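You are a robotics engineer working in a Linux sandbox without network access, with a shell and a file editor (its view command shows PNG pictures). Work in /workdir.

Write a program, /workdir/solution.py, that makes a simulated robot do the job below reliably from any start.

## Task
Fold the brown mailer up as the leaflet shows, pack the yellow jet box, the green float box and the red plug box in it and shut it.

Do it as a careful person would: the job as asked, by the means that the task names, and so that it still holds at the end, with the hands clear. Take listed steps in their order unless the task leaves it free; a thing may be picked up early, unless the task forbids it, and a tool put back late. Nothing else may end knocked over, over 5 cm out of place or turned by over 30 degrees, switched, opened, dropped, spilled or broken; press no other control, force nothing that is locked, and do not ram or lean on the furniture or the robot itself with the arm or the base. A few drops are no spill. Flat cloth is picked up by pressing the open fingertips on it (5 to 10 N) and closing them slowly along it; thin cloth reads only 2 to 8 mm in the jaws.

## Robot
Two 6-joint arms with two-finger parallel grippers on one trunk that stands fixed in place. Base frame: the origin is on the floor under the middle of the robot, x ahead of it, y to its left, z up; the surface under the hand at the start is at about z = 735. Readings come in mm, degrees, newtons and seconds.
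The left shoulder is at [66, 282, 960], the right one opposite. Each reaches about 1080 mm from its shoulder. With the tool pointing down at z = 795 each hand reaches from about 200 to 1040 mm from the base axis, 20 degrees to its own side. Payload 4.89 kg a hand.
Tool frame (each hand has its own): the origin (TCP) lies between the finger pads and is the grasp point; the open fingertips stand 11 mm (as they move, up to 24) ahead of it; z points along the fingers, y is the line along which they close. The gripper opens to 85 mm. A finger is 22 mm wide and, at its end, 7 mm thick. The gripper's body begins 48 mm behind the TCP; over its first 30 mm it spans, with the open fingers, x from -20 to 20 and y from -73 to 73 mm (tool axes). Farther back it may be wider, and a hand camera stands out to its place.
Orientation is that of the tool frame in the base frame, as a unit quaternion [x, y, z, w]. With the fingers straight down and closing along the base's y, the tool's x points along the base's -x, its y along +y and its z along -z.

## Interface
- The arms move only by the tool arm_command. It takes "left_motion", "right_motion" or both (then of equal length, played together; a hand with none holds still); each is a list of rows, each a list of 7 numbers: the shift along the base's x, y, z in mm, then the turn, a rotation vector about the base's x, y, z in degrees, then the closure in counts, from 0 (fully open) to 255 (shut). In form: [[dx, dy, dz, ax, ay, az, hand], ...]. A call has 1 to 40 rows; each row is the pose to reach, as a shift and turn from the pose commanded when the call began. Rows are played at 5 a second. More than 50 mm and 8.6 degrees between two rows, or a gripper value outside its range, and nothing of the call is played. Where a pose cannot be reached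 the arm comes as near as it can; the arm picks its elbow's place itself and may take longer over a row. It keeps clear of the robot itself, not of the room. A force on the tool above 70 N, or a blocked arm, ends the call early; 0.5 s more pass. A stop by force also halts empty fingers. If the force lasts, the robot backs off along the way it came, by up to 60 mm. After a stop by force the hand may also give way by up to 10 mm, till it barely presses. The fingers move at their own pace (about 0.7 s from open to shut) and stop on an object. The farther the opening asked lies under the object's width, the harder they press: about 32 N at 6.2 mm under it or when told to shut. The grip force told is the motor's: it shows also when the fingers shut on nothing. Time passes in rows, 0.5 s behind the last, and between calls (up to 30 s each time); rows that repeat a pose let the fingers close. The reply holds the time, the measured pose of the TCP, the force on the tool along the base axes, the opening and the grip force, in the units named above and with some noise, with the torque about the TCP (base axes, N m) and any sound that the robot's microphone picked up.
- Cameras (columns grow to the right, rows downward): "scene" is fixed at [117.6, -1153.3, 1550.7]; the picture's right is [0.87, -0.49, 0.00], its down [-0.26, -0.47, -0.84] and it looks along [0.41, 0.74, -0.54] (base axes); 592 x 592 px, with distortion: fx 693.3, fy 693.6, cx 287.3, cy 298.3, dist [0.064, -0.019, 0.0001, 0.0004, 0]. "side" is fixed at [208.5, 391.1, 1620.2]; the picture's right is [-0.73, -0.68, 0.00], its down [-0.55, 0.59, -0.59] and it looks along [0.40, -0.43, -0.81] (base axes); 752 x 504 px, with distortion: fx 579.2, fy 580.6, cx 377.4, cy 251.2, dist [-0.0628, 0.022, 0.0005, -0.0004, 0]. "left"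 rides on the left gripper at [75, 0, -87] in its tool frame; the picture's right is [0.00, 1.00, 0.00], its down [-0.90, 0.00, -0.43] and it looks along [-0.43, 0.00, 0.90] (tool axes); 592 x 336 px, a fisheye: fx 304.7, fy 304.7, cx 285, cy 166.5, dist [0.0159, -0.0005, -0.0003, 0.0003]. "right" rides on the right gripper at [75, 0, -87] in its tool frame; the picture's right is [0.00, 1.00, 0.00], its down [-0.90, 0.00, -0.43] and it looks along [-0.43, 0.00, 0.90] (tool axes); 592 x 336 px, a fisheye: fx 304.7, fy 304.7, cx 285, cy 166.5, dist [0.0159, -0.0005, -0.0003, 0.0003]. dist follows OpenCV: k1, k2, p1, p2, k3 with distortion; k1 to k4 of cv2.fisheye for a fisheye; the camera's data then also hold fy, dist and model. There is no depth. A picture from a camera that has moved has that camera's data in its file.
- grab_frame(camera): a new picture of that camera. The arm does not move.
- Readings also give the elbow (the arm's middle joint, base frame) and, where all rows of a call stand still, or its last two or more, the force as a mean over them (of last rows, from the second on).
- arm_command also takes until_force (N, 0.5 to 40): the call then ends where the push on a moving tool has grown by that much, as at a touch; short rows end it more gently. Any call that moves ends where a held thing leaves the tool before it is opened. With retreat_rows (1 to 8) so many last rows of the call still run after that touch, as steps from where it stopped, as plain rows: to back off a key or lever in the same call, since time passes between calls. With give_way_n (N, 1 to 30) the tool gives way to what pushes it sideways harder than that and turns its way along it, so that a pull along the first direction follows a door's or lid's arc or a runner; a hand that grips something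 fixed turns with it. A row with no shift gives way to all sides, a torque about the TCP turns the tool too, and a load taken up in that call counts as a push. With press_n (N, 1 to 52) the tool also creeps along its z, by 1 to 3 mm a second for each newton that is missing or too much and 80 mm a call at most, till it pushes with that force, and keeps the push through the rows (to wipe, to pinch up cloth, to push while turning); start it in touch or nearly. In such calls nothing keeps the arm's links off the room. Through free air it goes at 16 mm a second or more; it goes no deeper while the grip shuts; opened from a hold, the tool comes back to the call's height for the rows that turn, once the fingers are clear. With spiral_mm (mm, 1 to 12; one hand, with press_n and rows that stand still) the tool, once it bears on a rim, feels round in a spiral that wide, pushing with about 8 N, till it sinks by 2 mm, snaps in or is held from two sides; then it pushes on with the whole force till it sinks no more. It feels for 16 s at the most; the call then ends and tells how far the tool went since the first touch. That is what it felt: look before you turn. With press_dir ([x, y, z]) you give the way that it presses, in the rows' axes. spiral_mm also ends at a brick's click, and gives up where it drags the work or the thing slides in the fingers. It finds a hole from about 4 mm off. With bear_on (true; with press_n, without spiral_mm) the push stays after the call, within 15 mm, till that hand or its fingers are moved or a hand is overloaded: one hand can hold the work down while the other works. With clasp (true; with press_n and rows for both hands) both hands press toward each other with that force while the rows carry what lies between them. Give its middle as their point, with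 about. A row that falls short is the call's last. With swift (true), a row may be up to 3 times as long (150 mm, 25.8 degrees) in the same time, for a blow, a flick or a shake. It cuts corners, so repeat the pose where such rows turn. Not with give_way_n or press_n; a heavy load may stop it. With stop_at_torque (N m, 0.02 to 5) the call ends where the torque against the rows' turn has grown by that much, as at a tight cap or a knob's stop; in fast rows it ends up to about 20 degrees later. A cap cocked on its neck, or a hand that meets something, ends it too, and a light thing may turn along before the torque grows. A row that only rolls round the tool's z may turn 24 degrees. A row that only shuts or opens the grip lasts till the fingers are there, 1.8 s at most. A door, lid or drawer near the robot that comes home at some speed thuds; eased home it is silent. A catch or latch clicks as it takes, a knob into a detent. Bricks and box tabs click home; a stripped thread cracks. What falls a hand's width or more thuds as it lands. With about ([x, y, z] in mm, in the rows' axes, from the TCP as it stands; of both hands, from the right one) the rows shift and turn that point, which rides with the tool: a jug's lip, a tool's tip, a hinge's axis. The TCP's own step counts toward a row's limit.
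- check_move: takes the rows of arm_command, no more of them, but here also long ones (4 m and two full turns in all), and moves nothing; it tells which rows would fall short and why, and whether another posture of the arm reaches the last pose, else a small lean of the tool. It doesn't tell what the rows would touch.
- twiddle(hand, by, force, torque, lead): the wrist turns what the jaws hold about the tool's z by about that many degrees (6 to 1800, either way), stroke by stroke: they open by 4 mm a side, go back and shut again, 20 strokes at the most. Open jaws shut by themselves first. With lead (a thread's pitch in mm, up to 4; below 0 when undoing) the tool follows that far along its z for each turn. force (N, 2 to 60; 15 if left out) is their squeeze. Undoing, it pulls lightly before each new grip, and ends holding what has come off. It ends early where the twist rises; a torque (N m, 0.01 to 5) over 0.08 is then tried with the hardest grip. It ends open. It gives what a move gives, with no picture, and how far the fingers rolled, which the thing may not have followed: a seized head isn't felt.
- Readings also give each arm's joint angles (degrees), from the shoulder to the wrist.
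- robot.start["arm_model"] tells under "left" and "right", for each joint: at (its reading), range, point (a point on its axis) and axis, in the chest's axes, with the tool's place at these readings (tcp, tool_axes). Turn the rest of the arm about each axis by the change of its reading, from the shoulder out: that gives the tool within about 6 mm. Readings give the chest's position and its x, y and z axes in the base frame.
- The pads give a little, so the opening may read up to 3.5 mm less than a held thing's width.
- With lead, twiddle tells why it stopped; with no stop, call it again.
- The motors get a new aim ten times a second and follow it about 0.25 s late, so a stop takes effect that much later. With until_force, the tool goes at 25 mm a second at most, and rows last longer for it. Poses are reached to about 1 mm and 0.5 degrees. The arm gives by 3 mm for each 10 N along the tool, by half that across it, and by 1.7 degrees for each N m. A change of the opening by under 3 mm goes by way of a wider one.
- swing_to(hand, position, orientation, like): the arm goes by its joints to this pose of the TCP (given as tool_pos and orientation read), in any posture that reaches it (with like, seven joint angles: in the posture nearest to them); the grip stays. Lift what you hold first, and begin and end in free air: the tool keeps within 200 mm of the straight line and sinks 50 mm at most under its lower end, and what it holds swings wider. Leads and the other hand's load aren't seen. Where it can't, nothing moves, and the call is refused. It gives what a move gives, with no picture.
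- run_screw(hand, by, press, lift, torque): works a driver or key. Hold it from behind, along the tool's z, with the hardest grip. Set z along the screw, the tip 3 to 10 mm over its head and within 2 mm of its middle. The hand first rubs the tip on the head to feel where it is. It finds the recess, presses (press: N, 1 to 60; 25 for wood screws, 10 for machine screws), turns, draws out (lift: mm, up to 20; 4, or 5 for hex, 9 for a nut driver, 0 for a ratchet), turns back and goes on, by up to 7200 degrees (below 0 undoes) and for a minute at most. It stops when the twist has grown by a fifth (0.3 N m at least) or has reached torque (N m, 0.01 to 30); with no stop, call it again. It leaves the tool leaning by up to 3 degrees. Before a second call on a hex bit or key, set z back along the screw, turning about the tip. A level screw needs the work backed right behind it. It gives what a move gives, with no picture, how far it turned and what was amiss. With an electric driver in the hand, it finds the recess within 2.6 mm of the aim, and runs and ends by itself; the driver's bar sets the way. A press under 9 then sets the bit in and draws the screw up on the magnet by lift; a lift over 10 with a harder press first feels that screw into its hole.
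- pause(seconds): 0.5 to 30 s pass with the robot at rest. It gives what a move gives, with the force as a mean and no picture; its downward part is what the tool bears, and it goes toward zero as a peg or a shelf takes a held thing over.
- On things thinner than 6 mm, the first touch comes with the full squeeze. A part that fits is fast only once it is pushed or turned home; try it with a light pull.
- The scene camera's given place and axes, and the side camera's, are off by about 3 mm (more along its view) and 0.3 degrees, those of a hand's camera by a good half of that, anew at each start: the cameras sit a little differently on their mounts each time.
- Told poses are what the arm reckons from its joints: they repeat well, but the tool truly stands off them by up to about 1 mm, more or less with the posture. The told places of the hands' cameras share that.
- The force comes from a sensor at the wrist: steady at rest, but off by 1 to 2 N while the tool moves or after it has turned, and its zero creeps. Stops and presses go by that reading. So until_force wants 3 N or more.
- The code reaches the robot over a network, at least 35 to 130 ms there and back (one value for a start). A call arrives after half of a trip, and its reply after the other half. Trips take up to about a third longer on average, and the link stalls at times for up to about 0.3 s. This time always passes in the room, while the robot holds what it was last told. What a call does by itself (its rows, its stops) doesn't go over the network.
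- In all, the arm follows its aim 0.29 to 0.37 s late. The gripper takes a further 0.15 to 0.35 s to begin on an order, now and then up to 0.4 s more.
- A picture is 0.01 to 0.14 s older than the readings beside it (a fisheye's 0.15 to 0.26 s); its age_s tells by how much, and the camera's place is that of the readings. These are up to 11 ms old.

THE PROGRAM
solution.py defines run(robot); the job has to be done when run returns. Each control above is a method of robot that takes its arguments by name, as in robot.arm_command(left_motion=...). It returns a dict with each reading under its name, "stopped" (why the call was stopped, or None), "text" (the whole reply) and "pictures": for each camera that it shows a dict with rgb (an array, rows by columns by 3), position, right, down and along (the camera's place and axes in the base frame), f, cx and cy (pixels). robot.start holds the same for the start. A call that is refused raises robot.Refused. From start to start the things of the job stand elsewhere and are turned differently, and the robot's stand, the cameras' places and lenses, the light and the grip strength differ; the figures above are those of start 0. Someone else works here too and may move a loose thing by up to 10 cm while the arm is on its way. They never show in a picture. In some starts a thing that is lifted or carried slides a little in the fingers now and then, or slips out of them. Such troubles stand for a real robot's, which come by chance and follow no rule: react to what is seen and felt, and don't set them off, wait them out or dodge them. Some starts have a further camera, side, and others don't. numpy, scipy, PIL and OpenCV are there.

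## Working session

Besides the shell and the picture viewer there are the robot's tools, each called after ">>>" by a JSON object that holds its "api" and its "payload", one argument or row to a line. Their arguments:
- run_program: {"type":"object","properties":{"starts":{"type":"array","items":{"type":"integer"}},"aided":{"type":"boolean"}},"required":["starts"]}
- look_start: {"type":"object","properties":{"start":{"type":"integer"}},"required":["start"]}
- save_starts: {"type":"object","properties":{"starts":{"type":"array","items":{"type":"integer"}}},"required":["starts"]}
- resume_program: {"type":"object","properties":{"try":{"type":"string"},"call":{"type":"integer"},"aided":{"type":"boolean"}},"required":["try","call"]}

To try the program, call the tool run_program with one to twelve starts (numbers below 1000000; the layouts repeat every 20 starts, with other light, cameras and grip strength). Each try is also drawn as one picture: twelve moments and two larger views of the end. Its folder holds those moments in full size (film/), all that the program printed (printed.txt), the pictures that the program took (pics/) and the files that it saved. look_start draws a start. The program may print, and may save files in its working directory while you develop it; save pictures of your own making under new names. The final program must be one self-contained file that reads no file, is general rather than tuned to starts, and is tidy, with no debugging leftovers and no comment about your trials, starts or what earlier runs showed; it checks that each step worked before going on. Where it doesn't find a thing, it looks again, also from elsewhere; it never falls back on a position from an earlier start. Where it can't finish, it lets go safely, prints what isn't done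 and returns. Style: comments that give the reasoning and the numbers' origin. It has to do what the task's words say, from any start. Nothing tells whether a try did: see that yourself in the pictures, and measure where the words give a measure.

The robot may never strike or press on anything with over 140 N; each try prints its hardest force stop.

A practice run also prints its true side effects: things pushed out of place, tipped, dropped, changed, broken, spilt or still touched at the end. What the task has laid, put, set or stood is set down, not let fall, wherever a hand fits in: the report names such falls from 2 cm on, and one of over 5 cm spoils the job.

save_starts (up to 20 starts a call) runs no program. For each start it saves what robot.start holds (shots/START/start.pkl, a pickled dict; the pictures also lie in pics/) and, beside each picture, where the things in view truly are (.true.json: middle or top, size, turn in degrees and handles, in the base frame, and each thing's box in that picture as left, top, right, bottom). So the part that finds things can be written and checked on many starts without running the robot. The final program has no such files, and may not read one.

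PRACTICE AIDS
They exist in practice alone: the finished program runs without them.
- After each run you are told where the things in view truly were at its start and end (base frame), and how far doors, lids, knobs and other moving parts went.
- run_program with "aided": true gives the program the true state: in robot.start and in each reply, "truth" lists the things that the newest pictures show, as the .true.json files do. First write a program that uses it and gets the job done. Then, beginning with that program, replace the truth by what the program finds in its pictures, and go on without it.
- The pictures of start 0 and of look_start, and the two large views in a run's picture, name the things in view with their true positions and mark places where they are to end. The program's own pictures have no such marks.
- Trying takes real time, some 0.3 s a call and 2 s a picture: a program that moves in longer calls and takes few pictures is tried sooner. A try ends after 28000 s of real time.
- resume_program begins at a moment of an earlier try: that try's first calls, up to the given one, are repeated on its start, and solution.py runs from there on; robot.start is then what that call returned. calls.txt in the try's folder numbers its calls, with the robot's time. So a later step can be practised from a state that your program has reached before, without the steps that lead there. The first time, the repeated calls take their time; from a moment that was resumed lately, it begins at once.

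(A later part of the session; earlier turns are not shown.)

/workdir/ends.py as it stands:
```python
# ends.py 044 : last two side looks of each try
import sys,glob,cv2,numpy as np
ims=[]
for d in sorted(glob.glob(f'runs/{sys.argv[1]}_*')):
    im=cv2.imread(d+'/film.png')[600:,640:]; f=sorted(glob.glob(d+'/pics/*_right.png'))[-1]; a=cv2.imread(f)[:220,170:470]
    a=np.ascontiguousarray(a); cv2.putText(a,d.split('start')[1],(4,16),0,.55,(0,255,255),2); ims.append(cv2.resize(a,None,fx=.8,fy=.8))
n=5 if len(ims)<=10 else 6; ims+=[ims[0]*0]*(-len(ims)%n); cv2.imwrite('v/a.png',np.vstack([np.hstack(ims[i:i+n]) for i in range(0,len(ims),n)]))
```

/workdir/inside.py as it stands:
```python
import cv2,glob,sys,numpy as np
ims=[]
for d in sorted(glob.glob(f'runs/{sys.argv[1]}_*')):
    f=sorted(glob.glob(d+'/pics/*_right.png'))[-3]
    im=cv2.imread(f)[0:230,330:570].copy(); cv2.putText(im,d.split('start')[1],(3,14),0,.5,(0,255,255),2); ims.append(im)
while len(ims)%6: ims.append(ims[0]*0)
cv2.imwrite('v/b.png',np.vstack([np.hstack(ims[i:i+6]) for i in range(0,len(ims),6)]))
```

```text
truly, at the start (base frame, mm): brown mailer middle [621.0, 161.0, 736.0], turned -134.0 degrees; yellow jet box middle [486.0, 317.0, 743.0], turned -45.0 degrees; brown mailer inside top [624.0, 158.0, 738.0], turned -134.0 degrees; green float box middle [640.0, 396.0, 747.0], turned -118.0 degrees; red plug box middle [552.0, -269.0, 746.0], turned 122.0 degrees; brown mailer right lid wing middle [673.0, -32.0, 736.0], turned to 0.0 degrees (shut 90.0, open 0.0); brown mailer right back ear middle [606.0, 23.0, 736.0], turned to 0.0 degrees (shut 90.0, open 0.0); brown mailer lid middle [744.0, 40.0, 736.0], turned to -0.0 degrees (shut 90.0, open 0.0); brown mailer tuck flap middle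 [802.0, -17.0, 736.0], turned to -0.0 degrees (shut 90.0, open 0.0); brown mailer right wall top middle [511.0, 49.0, 736.0], turned to 0.0 degrees (shut 90.0, open 0.0); brown mailer back wall middle [683.0, 100.0, 736.0], turned to -0.0 degrees (shut 90.0, open 0.0); brown mailer right inner wall middle [487.0, 23.0, 736.0], turned to 0.0 degrees (shut 90.0, open 0.0); brown mailer right outer wall middle [537.0, 74.0, 736.0], turned to -0.0 degrees (shut 90.0, open 0.0); brown mailer left front ear middle [637.0, 298.0, 736.0], turned to -0.0 degrees (shut 90.0, open 0.0); mailer leaflet middle [741.0, -347.0, 868.0], turned -89.0 degrees; brown mailer left inner wall middle [756.0, 298.0, 736.0], turned to 0.0 degrees (shut 90.0, open 0.0)
truly, at the end (base frame, mm): brown mailer middle [478.0, 90.0, 736.0], turned -92.0 degrees; yellow jet box middle [481.0, 115.0, 746.0], turned -2.0 degrees; brown mailer inside top [482.0, 90.0, 738.0], turned -92.0 degrees; green float box middle [482.0, 123.0, 767.0], turned 179.0 degrees; red plug box middle [481.0, 59.0, 749.0], turned 178.0 degrees; brown mailer left wall top middle [481.0, 175.0, 801.0], turned to 91.1 degrees (shut 90.0, open 0.0); brown mailer right wall top middle [475.0, 5.0, 801.0], turned to 91.0 degrees (shut 90.0, open 0.0); brown mailer left outer wall middle [481.0, 179.0, 769.0], turned to 89.6 degrees (shut 90.0, open 0.0); brown mailer left lid wing middle [482.0, 167.0, 775.0], turned to 89.6 degrees (shut 90.0, open 0.0); brown mailer right outer wall middle [475.0, 2.0, 769.0], turned to 89.6 degrees (shut 90.0, open 0.0); brown mailer left front ear middle [450.0, 176.0, 768.0], turned to 89.5 degrees (shut 90.0, open 0.0); brown mailer left inner wall middle [481.0, 172.0, 769.0],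 turned to 88.3 degrees (shut 90.0, open 0.0); brown mailer right lid wing middle [477.0, 13.0, 775.0], turned to 90.2 degrees (shut 90.0, open 0.0); brown mailer right front ear middle [445.0, 6.0, 768.0], turned to 89.5 degrees (shut 90.0, open 0.0); brown mailer right inner wall middle [476.0, 9.0, 769.0], turned to 88.4 degrees (shut 90.0, open 0.0); brown mailer left back ear middle [510.0, 174.0, 767.0], turned to 89.5 degrees (shut 90.0, open 0.0)
truly, parts that move: brown mailer right lid wing turns from 90 (shut) to 0 (open) degrees: 0 at the start, 0 to 159.5 on the way, 90.2 at the end; brown mailer right back ear turns from 90 (shut) to 0 (open) degrees: 0 at the start, -73.9 to 153.3 on the way, 89.5 at the end; brown mailer lid turns from 90 (shut) to 0 (open) degrees: -0 at the start, -44.3 to 91.4 on the way, 91.3 at the end; brown mailer tuck flap turns from 90 (shut) to 0 (open) degrees: -0 at the start, -11.4 to 121.2 on the way, 88.3 at the end; brown mailer right wall top turns from 90 (shut) to 0 (open) degrees: 0 at the start, -0.9 to 91.4 on the way, 91 at the end; brown mailer back wall turns from 90 (shut) to 0 (open) degrees: -0 at the start, -0 to 161.6 on the way, 91.2 at the end; brown mailer right inner wall turns from 90 (shut) to 0 (open) degrees: 0 at the start, 0 to 108.5 on the way, 88.4 at the end; brown mailer right outer wall turns from 90 (shut) to 0 (open) degrees: -0 at the start, -0 to 90.4 on the way, 89.6 at the end
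The mailer is folded, packed and shut.

start 10007: the program ran to its end; ended at 762 s after 370 calls; force stops 0; side effects: none; picture: runs/080_start10007/film.png
truly, at the start (base frame, mm): brown mailer middle [640.0, -17.0, 736.0], turned 141.0 degrees; yellow jet box middle [795.0, 95.0, 743.0], turned -68.0 degrees; brown mailer inside top [638.0, -20.0, 738.0], turned 141.0 degrees; green float box middle [558.0, 214.0, 747.0], turned -176.0 degrees; red plug box middle [554.0, -410.0, 746.0], turned -62.0 degrees; brown mailer right front ear middle [609.0, 117.0, 736.0], turned to -0.0 degrees (shut 90.0, open 0.0); brown mailer tuck flap middle [482.0, -214.0, 736.0], turned to -0.0 degrees (shut 90.0, open 0.0); brown mailer left lid wing middle [611.0, -214.0, 736.0], turned to 0.0 degrees (shut 90.0, open 0.0); brown mailer lid middle [533.0, -151.0, 736.0], turned to -0.0 degrees (shut 90.0, open 0.0); brown mailer front wall middle [694.0, 50.0, 736.0], turned to 0.0 degrees (shut 90.0, open 0.0); brown mailer right inner wall middle [490.0, 103.0, 736.0], turned to 0.0 degrees (shut 90.0, open 0.0); brown mailer right wall top middle [518.0, 81.0, 736.0], turned to 0.0 degrees (shut 90.0, open 0.0); brown mailer right outer wall middle [546.0, 59.0, 736.0], turned to -0.0 degrees (shut 90.0, open 0.0); brown mailer left back ear middle [671.0, -152.0, 736.0], turned to 0.0 degrees (shut 90.0, open 0.0); mailer leaflet middle [833.0, -444.0, 868.0], turned -88.0 degrees; brown mailer back wall middle [586.0, -85.0, 736.0], turned to -0.0 degrees (shut 90.0, open 0.0)
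truly, at the end (base frame, mm): brown mailer middle [519.0, -13.0, 736.0], turned -94.0 degrees; yellow jet box middle [524.0, 10.0, 746.0], turned -4.0 degrees; brown mailer inside top [523.0, -13.0, 738.0], turned -94.0 degrees; green float box middle [524.0, 18.0, 767.0], turned 176.0 degrees; brown mailer left wall top middle [526.0, 72.0, 801.0], turned to 91.9 degrees (shut 90.0, open 0.0); brown mailer right wall top middle [513.0, -97.0, 801.0], turned to 92.4 degrees (shut 90.0, open 0.0); brown mailer left outer wall middle [526.0, 76.0, 769.0], turned to 89.6 degrees (shut 90.0, open 0.0); brown mailer left lid wing middle [527.0, 64.0, 775.0], turned to 91.0 degrees (shut 90.0, open 0.0); brown mailer right outer wall middle [512.0, -101.0, 769.0], turned to 89.6 degrees (shut 90.0, open 0.0); brown mailer right lid wing middle [515.0, -89.0, 775.0], turned to 89.9 degrees (shut 90.0, open 0.0); brown mailer left front ear middle [495.0, 75.0, 768.0], turned to 89.5 degrees (shut 90.0, open 0.0); brown mailer left inner wall middle [526.0, 69.0, 769.0], turned to 87.4 degrees (shut 90.0, open 0.0); brown mailer right front ear middle [482.0, -95.0, 768.0], turned to 89.5 degrees (shut 90.0, open 0.0); brown mailer right inner wall middle [513.0, -94.0, 769.0], turned to 86.9 degrees (shut 90.0, open 0.0); brown mailer left back ear middle [555.0, 70.0, 767.0], turned to 89.5 degrees (shut 90.0, open 0.0); brown mailer right back ear middle [542.0, -100.0, 767.0], turned to 89.5 degrees (shut 90.0, open 0.0)
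truly, parts that move: brown mailer right front ear turns from 90 (shut) to 0 (open) degrees: -0 at the start, -72.9 to 161.1 on the way, 89.5 at the end; brown mailer tuck flap turns from 90 (shut) to 0 (open) degrees: -0 at the start, -10.4 to 122 on the way, 88.3 at the end; brown mailer left lid wing turns from 90 (shut) to 0 (open) degrees: 0 at the start, 0 to 160.9 on the way, 91 at the end; brown mailer lid turns from 90 (shut) to 0 (open) degrees: -0 at the start, -44.6 to 91.4 on the way, 91.3 at the end; brown mailer front wall turns from 90 (shut) to 0 (open) degrees: 0 at the start, 0 to 161.5 on the way, 89.2 at the end; brown mailer right inner wall turns from 90 (shut) to 0 (open) degrees: 0 at the start, 0 to 133 on the way, 86.9 at the end; brown mailer right wall top turns from 90 (shut) to 0 (open) degrees: 0 at the start, -0.9 to 92.9 on the way, 92.4 at the end; brown mailer right outer wall turns from 90 (shut) to 0 (open) degrees: -0 at the start, -0 to 90.4 on the way, 89.6 at the end
The mailer is folded, packed and shut.

start 10009: the program ran to its end; ended at 716 s after 334 calls; force stops 0; side effects: none; picture: runs/080_start10009/film.png
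truly, at the start (base frame, mm): brown mailer middle [748.0, 52.0, 736.0], turned 130.0 degrees; yellow jet box middle [554.0, 302.0, 743.0], turned 82.0 degrees; brown mailer inside top [745.0, 50.0, 738.0], turned 130.0 degrees; green float box middle [672.0, 425.0, 747.0], turned -128.0 degrees; red plug box middle [562.0, -338.0, 746.0], turned 147.0 degrees; brown mailer left lid wing middle [680.0, -135.0, 736.0], turned to 0.0 degrees (shut 90.0, open 0.0); mailer leaflet middle [872.0, -393.0, 868.0], turned -92.0 degrees; brown mailer left back ear middle [752.0, -86.0, 736.0], turned to 0.0 degrees (shut 90.0, open 0.0); brown mailer tuck flap middle [553.0, -109.0, 736.0], turned to -0.0 degrees (shut 90.0, open 0.0); brown mailer lid middle [616.0, -57.0, 736.0], turned to -0.0 degrees (shut 90.0, open 0.0); brown mailer right inner wall middle [625.0, 200.0, 736.0], turned to 0.0 degrees (shut 90.0, open 0.0); brown mailer left inner wall middle [870.0, -96.0, 736.0], turned to 0.0 degrees (shut 90.0, open 0.0); brown mailer left wall top middle [848.0, -69.0, 736.0], turned to 0.0 degrees (shut 90.0, open 0.0); brown mailer left outer wall middle [825.0, -41.0, 736.0], turned to -0.0 degrees (shut 90.0, open 0.0); brown mailer back wall middle [681.0, -3.0, 736.0], turned to -0.0 degrees (shut 90.0, open 0.0); brown mailer right wall top middle [648.0, 173.0, 736.0], turned to 0.0 degrees (shut 90.0, open 0.0)
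truly, at the end (base frame, mm): brown mailer middle [559.0, 48.0, 736.0], turned -94.0 degrees; yellow jet box middle [562.0, 67.0, 746.0], turned -4.0 degrees; green float box middle [564.0, 75.0, 767.0], turned 176.0 degrees; red plug box middle [560.0, 17.0, 749.0], turned 176.0 degrees; brown mailer left wall top middle [565.0, 133.0, 801.0], turned to 92.3 degrees (shut 90.0, open 0.0); brown mailer right wall top middle [554.0, -37.0, 802.0], turned to 89.3 degrees (shut 90.0, open 0.0); brown mailer left outer wall middle [566.0, 136.0, 769.0], turned to 89.6 degrees (shut 90.0, open 0.0); brown mailer right outer wall middle [553.0, -40.0, 769.0], turned to 89.6 degrees (shut 90.0, open 0.0); brown mailer left lid wing middle [569.0, 124.0, 775.0], turned to 90.9 degrees (shut 90.0, open 0.0); brown mailer left inner wall middle [565.0, 129.0, 769.0], turned to 87.1 degrees (shut 90.0, open 0.0); brown mailer right lid wing middle [558.0, -29.0, 775.0], turned to 90.7 degrees (shut 90.0, open 0.0); brown mailer left front ear middle [535.0, 135.0, 768.0], turned to 89.5 degrees (shut 90.0, open 0.0); brown mailer right inner wall middle [554.0, -33.0, 770.0], turned to 90.1 degrees (shut 90.0, open 0.0); brown mailer right front ear middle [523.0, -35.0, 768.0], turned to 89.5 degrees (shut 90.0, open 0.0); brown mailer left back ear middle [596.0, 131.0, 768.0], turned to 89.5 degrees (shut 90.0, open 0.0); brown mailer right back ear middle [584.0, -39.0, 768.0], turned to 89.5 degrees (shut 90.0, open 0.0)
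truly, parts that move: brown mailer left lid wing turns from 90 (shut) to 0 (open) degrees: 0 at the start, 0 to 160.5 on the way, 90.9 at the end; brown mailer left back ear turns from 90 (shut) to 0 (open) degrees: 0 at the start, -70.5 to 157.1 on the way, 89.5 at the end; brown mailer tuck flap turns from 90 (shut) to 0 (open) degrees: -0 at the start, -10.8 to 120.6 on the way, 85.9 at the end; brown mailer lid turns from 90 (shut) to 0 (open) degrees: -0 at the start, -44.3 to 93.5 on the way, 93.5 at the end; brown mailer right inner wall turns from 90 (shut) to 0 (open) degrees: 0 at the start, -0.1 to 108 on the way, 90.1 at the end; brown mailer left inner wall turns from 90 (shut) to 0 (open) degrees: 0 at the start, 0 to 135.3 on the way, 87.1 at the end; brown mailer left wall top turns from 90 (shut) to 0 (open) degrees: 0 at the start, -0.8 to 92.9 on the way, 92.3 at the end; brown mailer left outer wall turns from 90 (shut) to 0 (open) degrees: -0 at the start, -0 to 90.4 on the way, 89.6 at the end
The mailer is folded, packed and shut.

start 10017: the program ran to its end; ended at 572 s after 287 calls; force stops 0; side effects: none; picture: runs/080_start10017/film.png
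truly, at the start (base frame, mm): brown mailer middle [527.0, -133.0, 736.0], turned -97.0 degrees; yellow jet box middle [543.0, 240.0, 743.0], turned -85.0 degrees; brown mailer inside top [531.0, -134.0, 738.0], turned -97.0 degrees; green float box middle [723.0, 81.0, 747.0], turned 163.0 degrees; red plug box middle [619.0, -371.0, 746.0], turned -126.0 degrees; brown mailer right inner wall middle [503.0, -324.0, 736.0], turned to 0.0 degrees (shut 90.0, open 0.0); brown mailer right wall top middle [508.0, -289.0, 736.0], turned to 0.0 degrees (shut 90.0, open 0.0); brown mailer right outer wall middle [512.0, -253.0, 736.0], turned to -0.0 degrees (shut 90.0, open 0.0); brown mailer left inner wall middle [551.0, 57.0, 736.0], turned to 0.0 degrees (shut 90.0, open 0.0); brown mailer right back ear middle [598.0, -252.0, 736.0], turned to 0.0 degrees (shut 90.0, open 0.0); brown mailer right front ear middle [429.0, -231.0, 736.0], turned to -0.0 degrees (shut 90.0, open 0.0); brown mailer left wall top middle [546.0, 22.0, 736.0], turned to 0.0 degrees (shut 90.0, open 0.0); brown mailer right lid wing middle [685.0, -255.0, 736.0], turned to 0.0 degrees (shut 90.0, open 0.0); brown mailer left back ear middle [625.0, -36.0, 736.0], turned to 0.0 degrees (shut 90.0, open 0.0); brown mailer left outer wall middle [542.0, -13.0, 736.0], turned to -0.0 degrees (shut 90.0, open 0.0); brown mailer back wall middle [613.0, -144.0, 736.0], turned to -0.0 degrees (shut 90.0, open 0.0)
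truly, at the end (base frame, mm): brown mailer middle [521.0, -40.0, 736.0], turned -91.0 degrees; yellow jet box middle [525.0, -20.0, 746.0], turned -1.0 degrees; brown mailer inside top [525.0, -40.0, 738.0], turned -91.0 degrees; green float box middle [526.0, -11.0, 767.0], turned 179.0 degrees; red plug box middle [523.0, -71.0, 749.0], turned 179.0 degrees; brown mailer left wall top middle [522.0, 45.0, 801.0], turned to 93.0 degrees (shut 90.0, open 0.0); brown mailer right wall top middle [519.0, -125.0, 801.0], turned to 91.5 degrees (shut 90.0, open 0.0); brown mailer left outer wall middle [522.0, 49.0, 769.0], turned to 89.6 degrees (shut 90.0, open 0.0); brown mailer right outer wall middle [519.0, -129.0, 769.0], turned to 89.6 degrees (shut 90.0, open 0.0); brown mailer left lid wing middle [524.0, 37.0, 775.0], turned to 90.4 degrees (shut 90.0, open 0.0); brown mailer right lid wing middle [521.0, -117.0, 775.0], turned to 90.1 degrees (shut 90.0, open 0.0); brown mailer left front ear middle [492.0, 46.0, 768.0], turned to 89.5 degrees (shut 90.0, open 0.0); brown mailer left inner wall middle [522.0, 41.0, 769.0], turned to 86.4 degrees (shut 90.0, open 0.0); brown mailer right front ear middle [489.0, -125.0, 768.0], turned to 89.5 degrees (shut 90.0, open 0.0); brown mailer right inner wall middle [519.0, -121.0, 769.0], turned to 87.9 degrees (shut 90.0, open 0.0); brown mailer left back ear middle [552.0, 45.0, 767.0], turned to 89.5 degrees (shut 90.0, open 0.0)
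truly, parts that move: brown mailer right inner wall turns from 90 (shut) to 0 (open) degrees: 0 at the start, 0 to 130.2 on the way, 87.9 at the end; brown mailer right wall top turns from 90 (shut) to 0 (open) degrees: 0 at the start, -1 to 92 on the way, 91.5 at the end; brown mailer right outer wall turns from 90 (shut) to 0 (open) degrees: -0 at the start, -0 to 90.4 on the way, 89.6 at the end; brown mailer left inner wall turns from 90 (shut) to 0 (open) degrees: 0 at the start, 0 to 109.6 on the way, 86.4 at the end; brown mailer right back ear turns from 90 (shut) to 0 (open) degrees: 0 at the start, -71.1 to 152.5 on the way, 89.5 at the end; brown mailer right front ear turns from 90 (shut) to 0 (open) degrees: -0 at the start, -72.1 to 161.7 on the way, 89.5 at the end; brown mailer left wall top turns from 90 (shut) to 0 (open) degrees: 0 at the start, -0.1 to 94.2 on the way, 93 at the end; brown mailer right lid wing turns from 90 (shut) to 0 (open) degrees: 0 at the start, 0 to 159.6 on the way, 90.1 at the end
The mailer is folded, packed and shut.
```

```bash
cd /workdir && python3 ends.py 080 && python3 inside.py 080 && cmp solution.py bak/solution_080.py && cmp solution.py runs/080_start10017/solution.py && echo same; cat runs/080_*/printed.txt | sort | uniq -c
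```

```text
same
     12 The mailer is folded, packed and shut.
```

View /workdir/v/a.png

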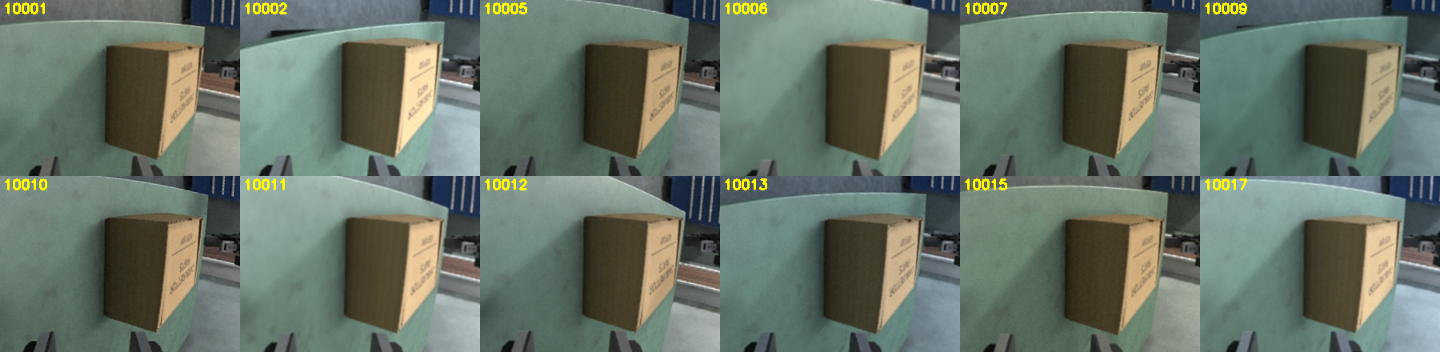

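View /workdir/v/b.png

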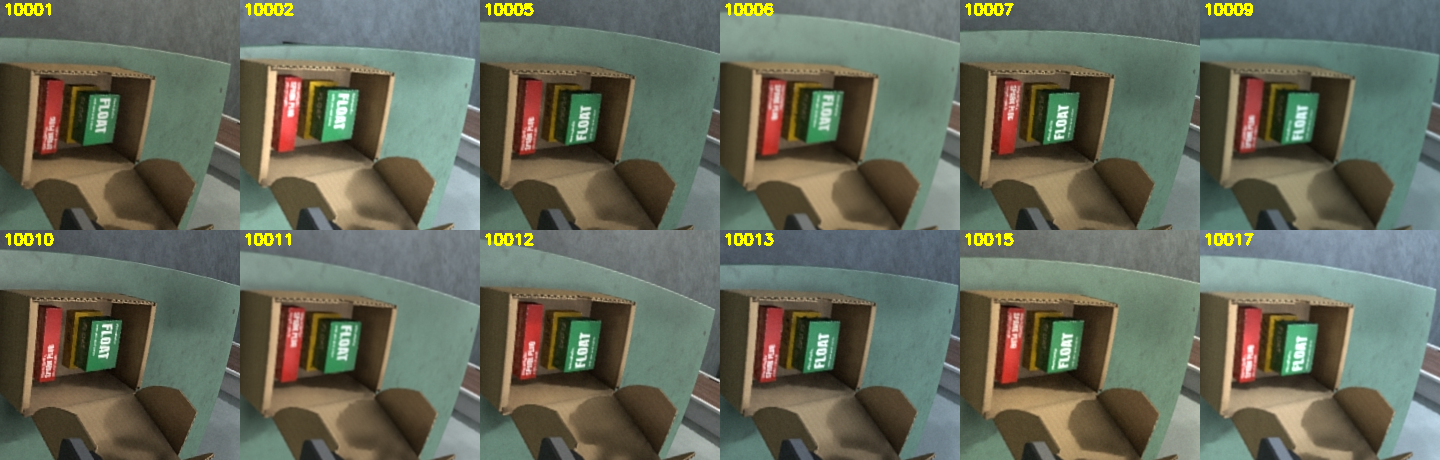

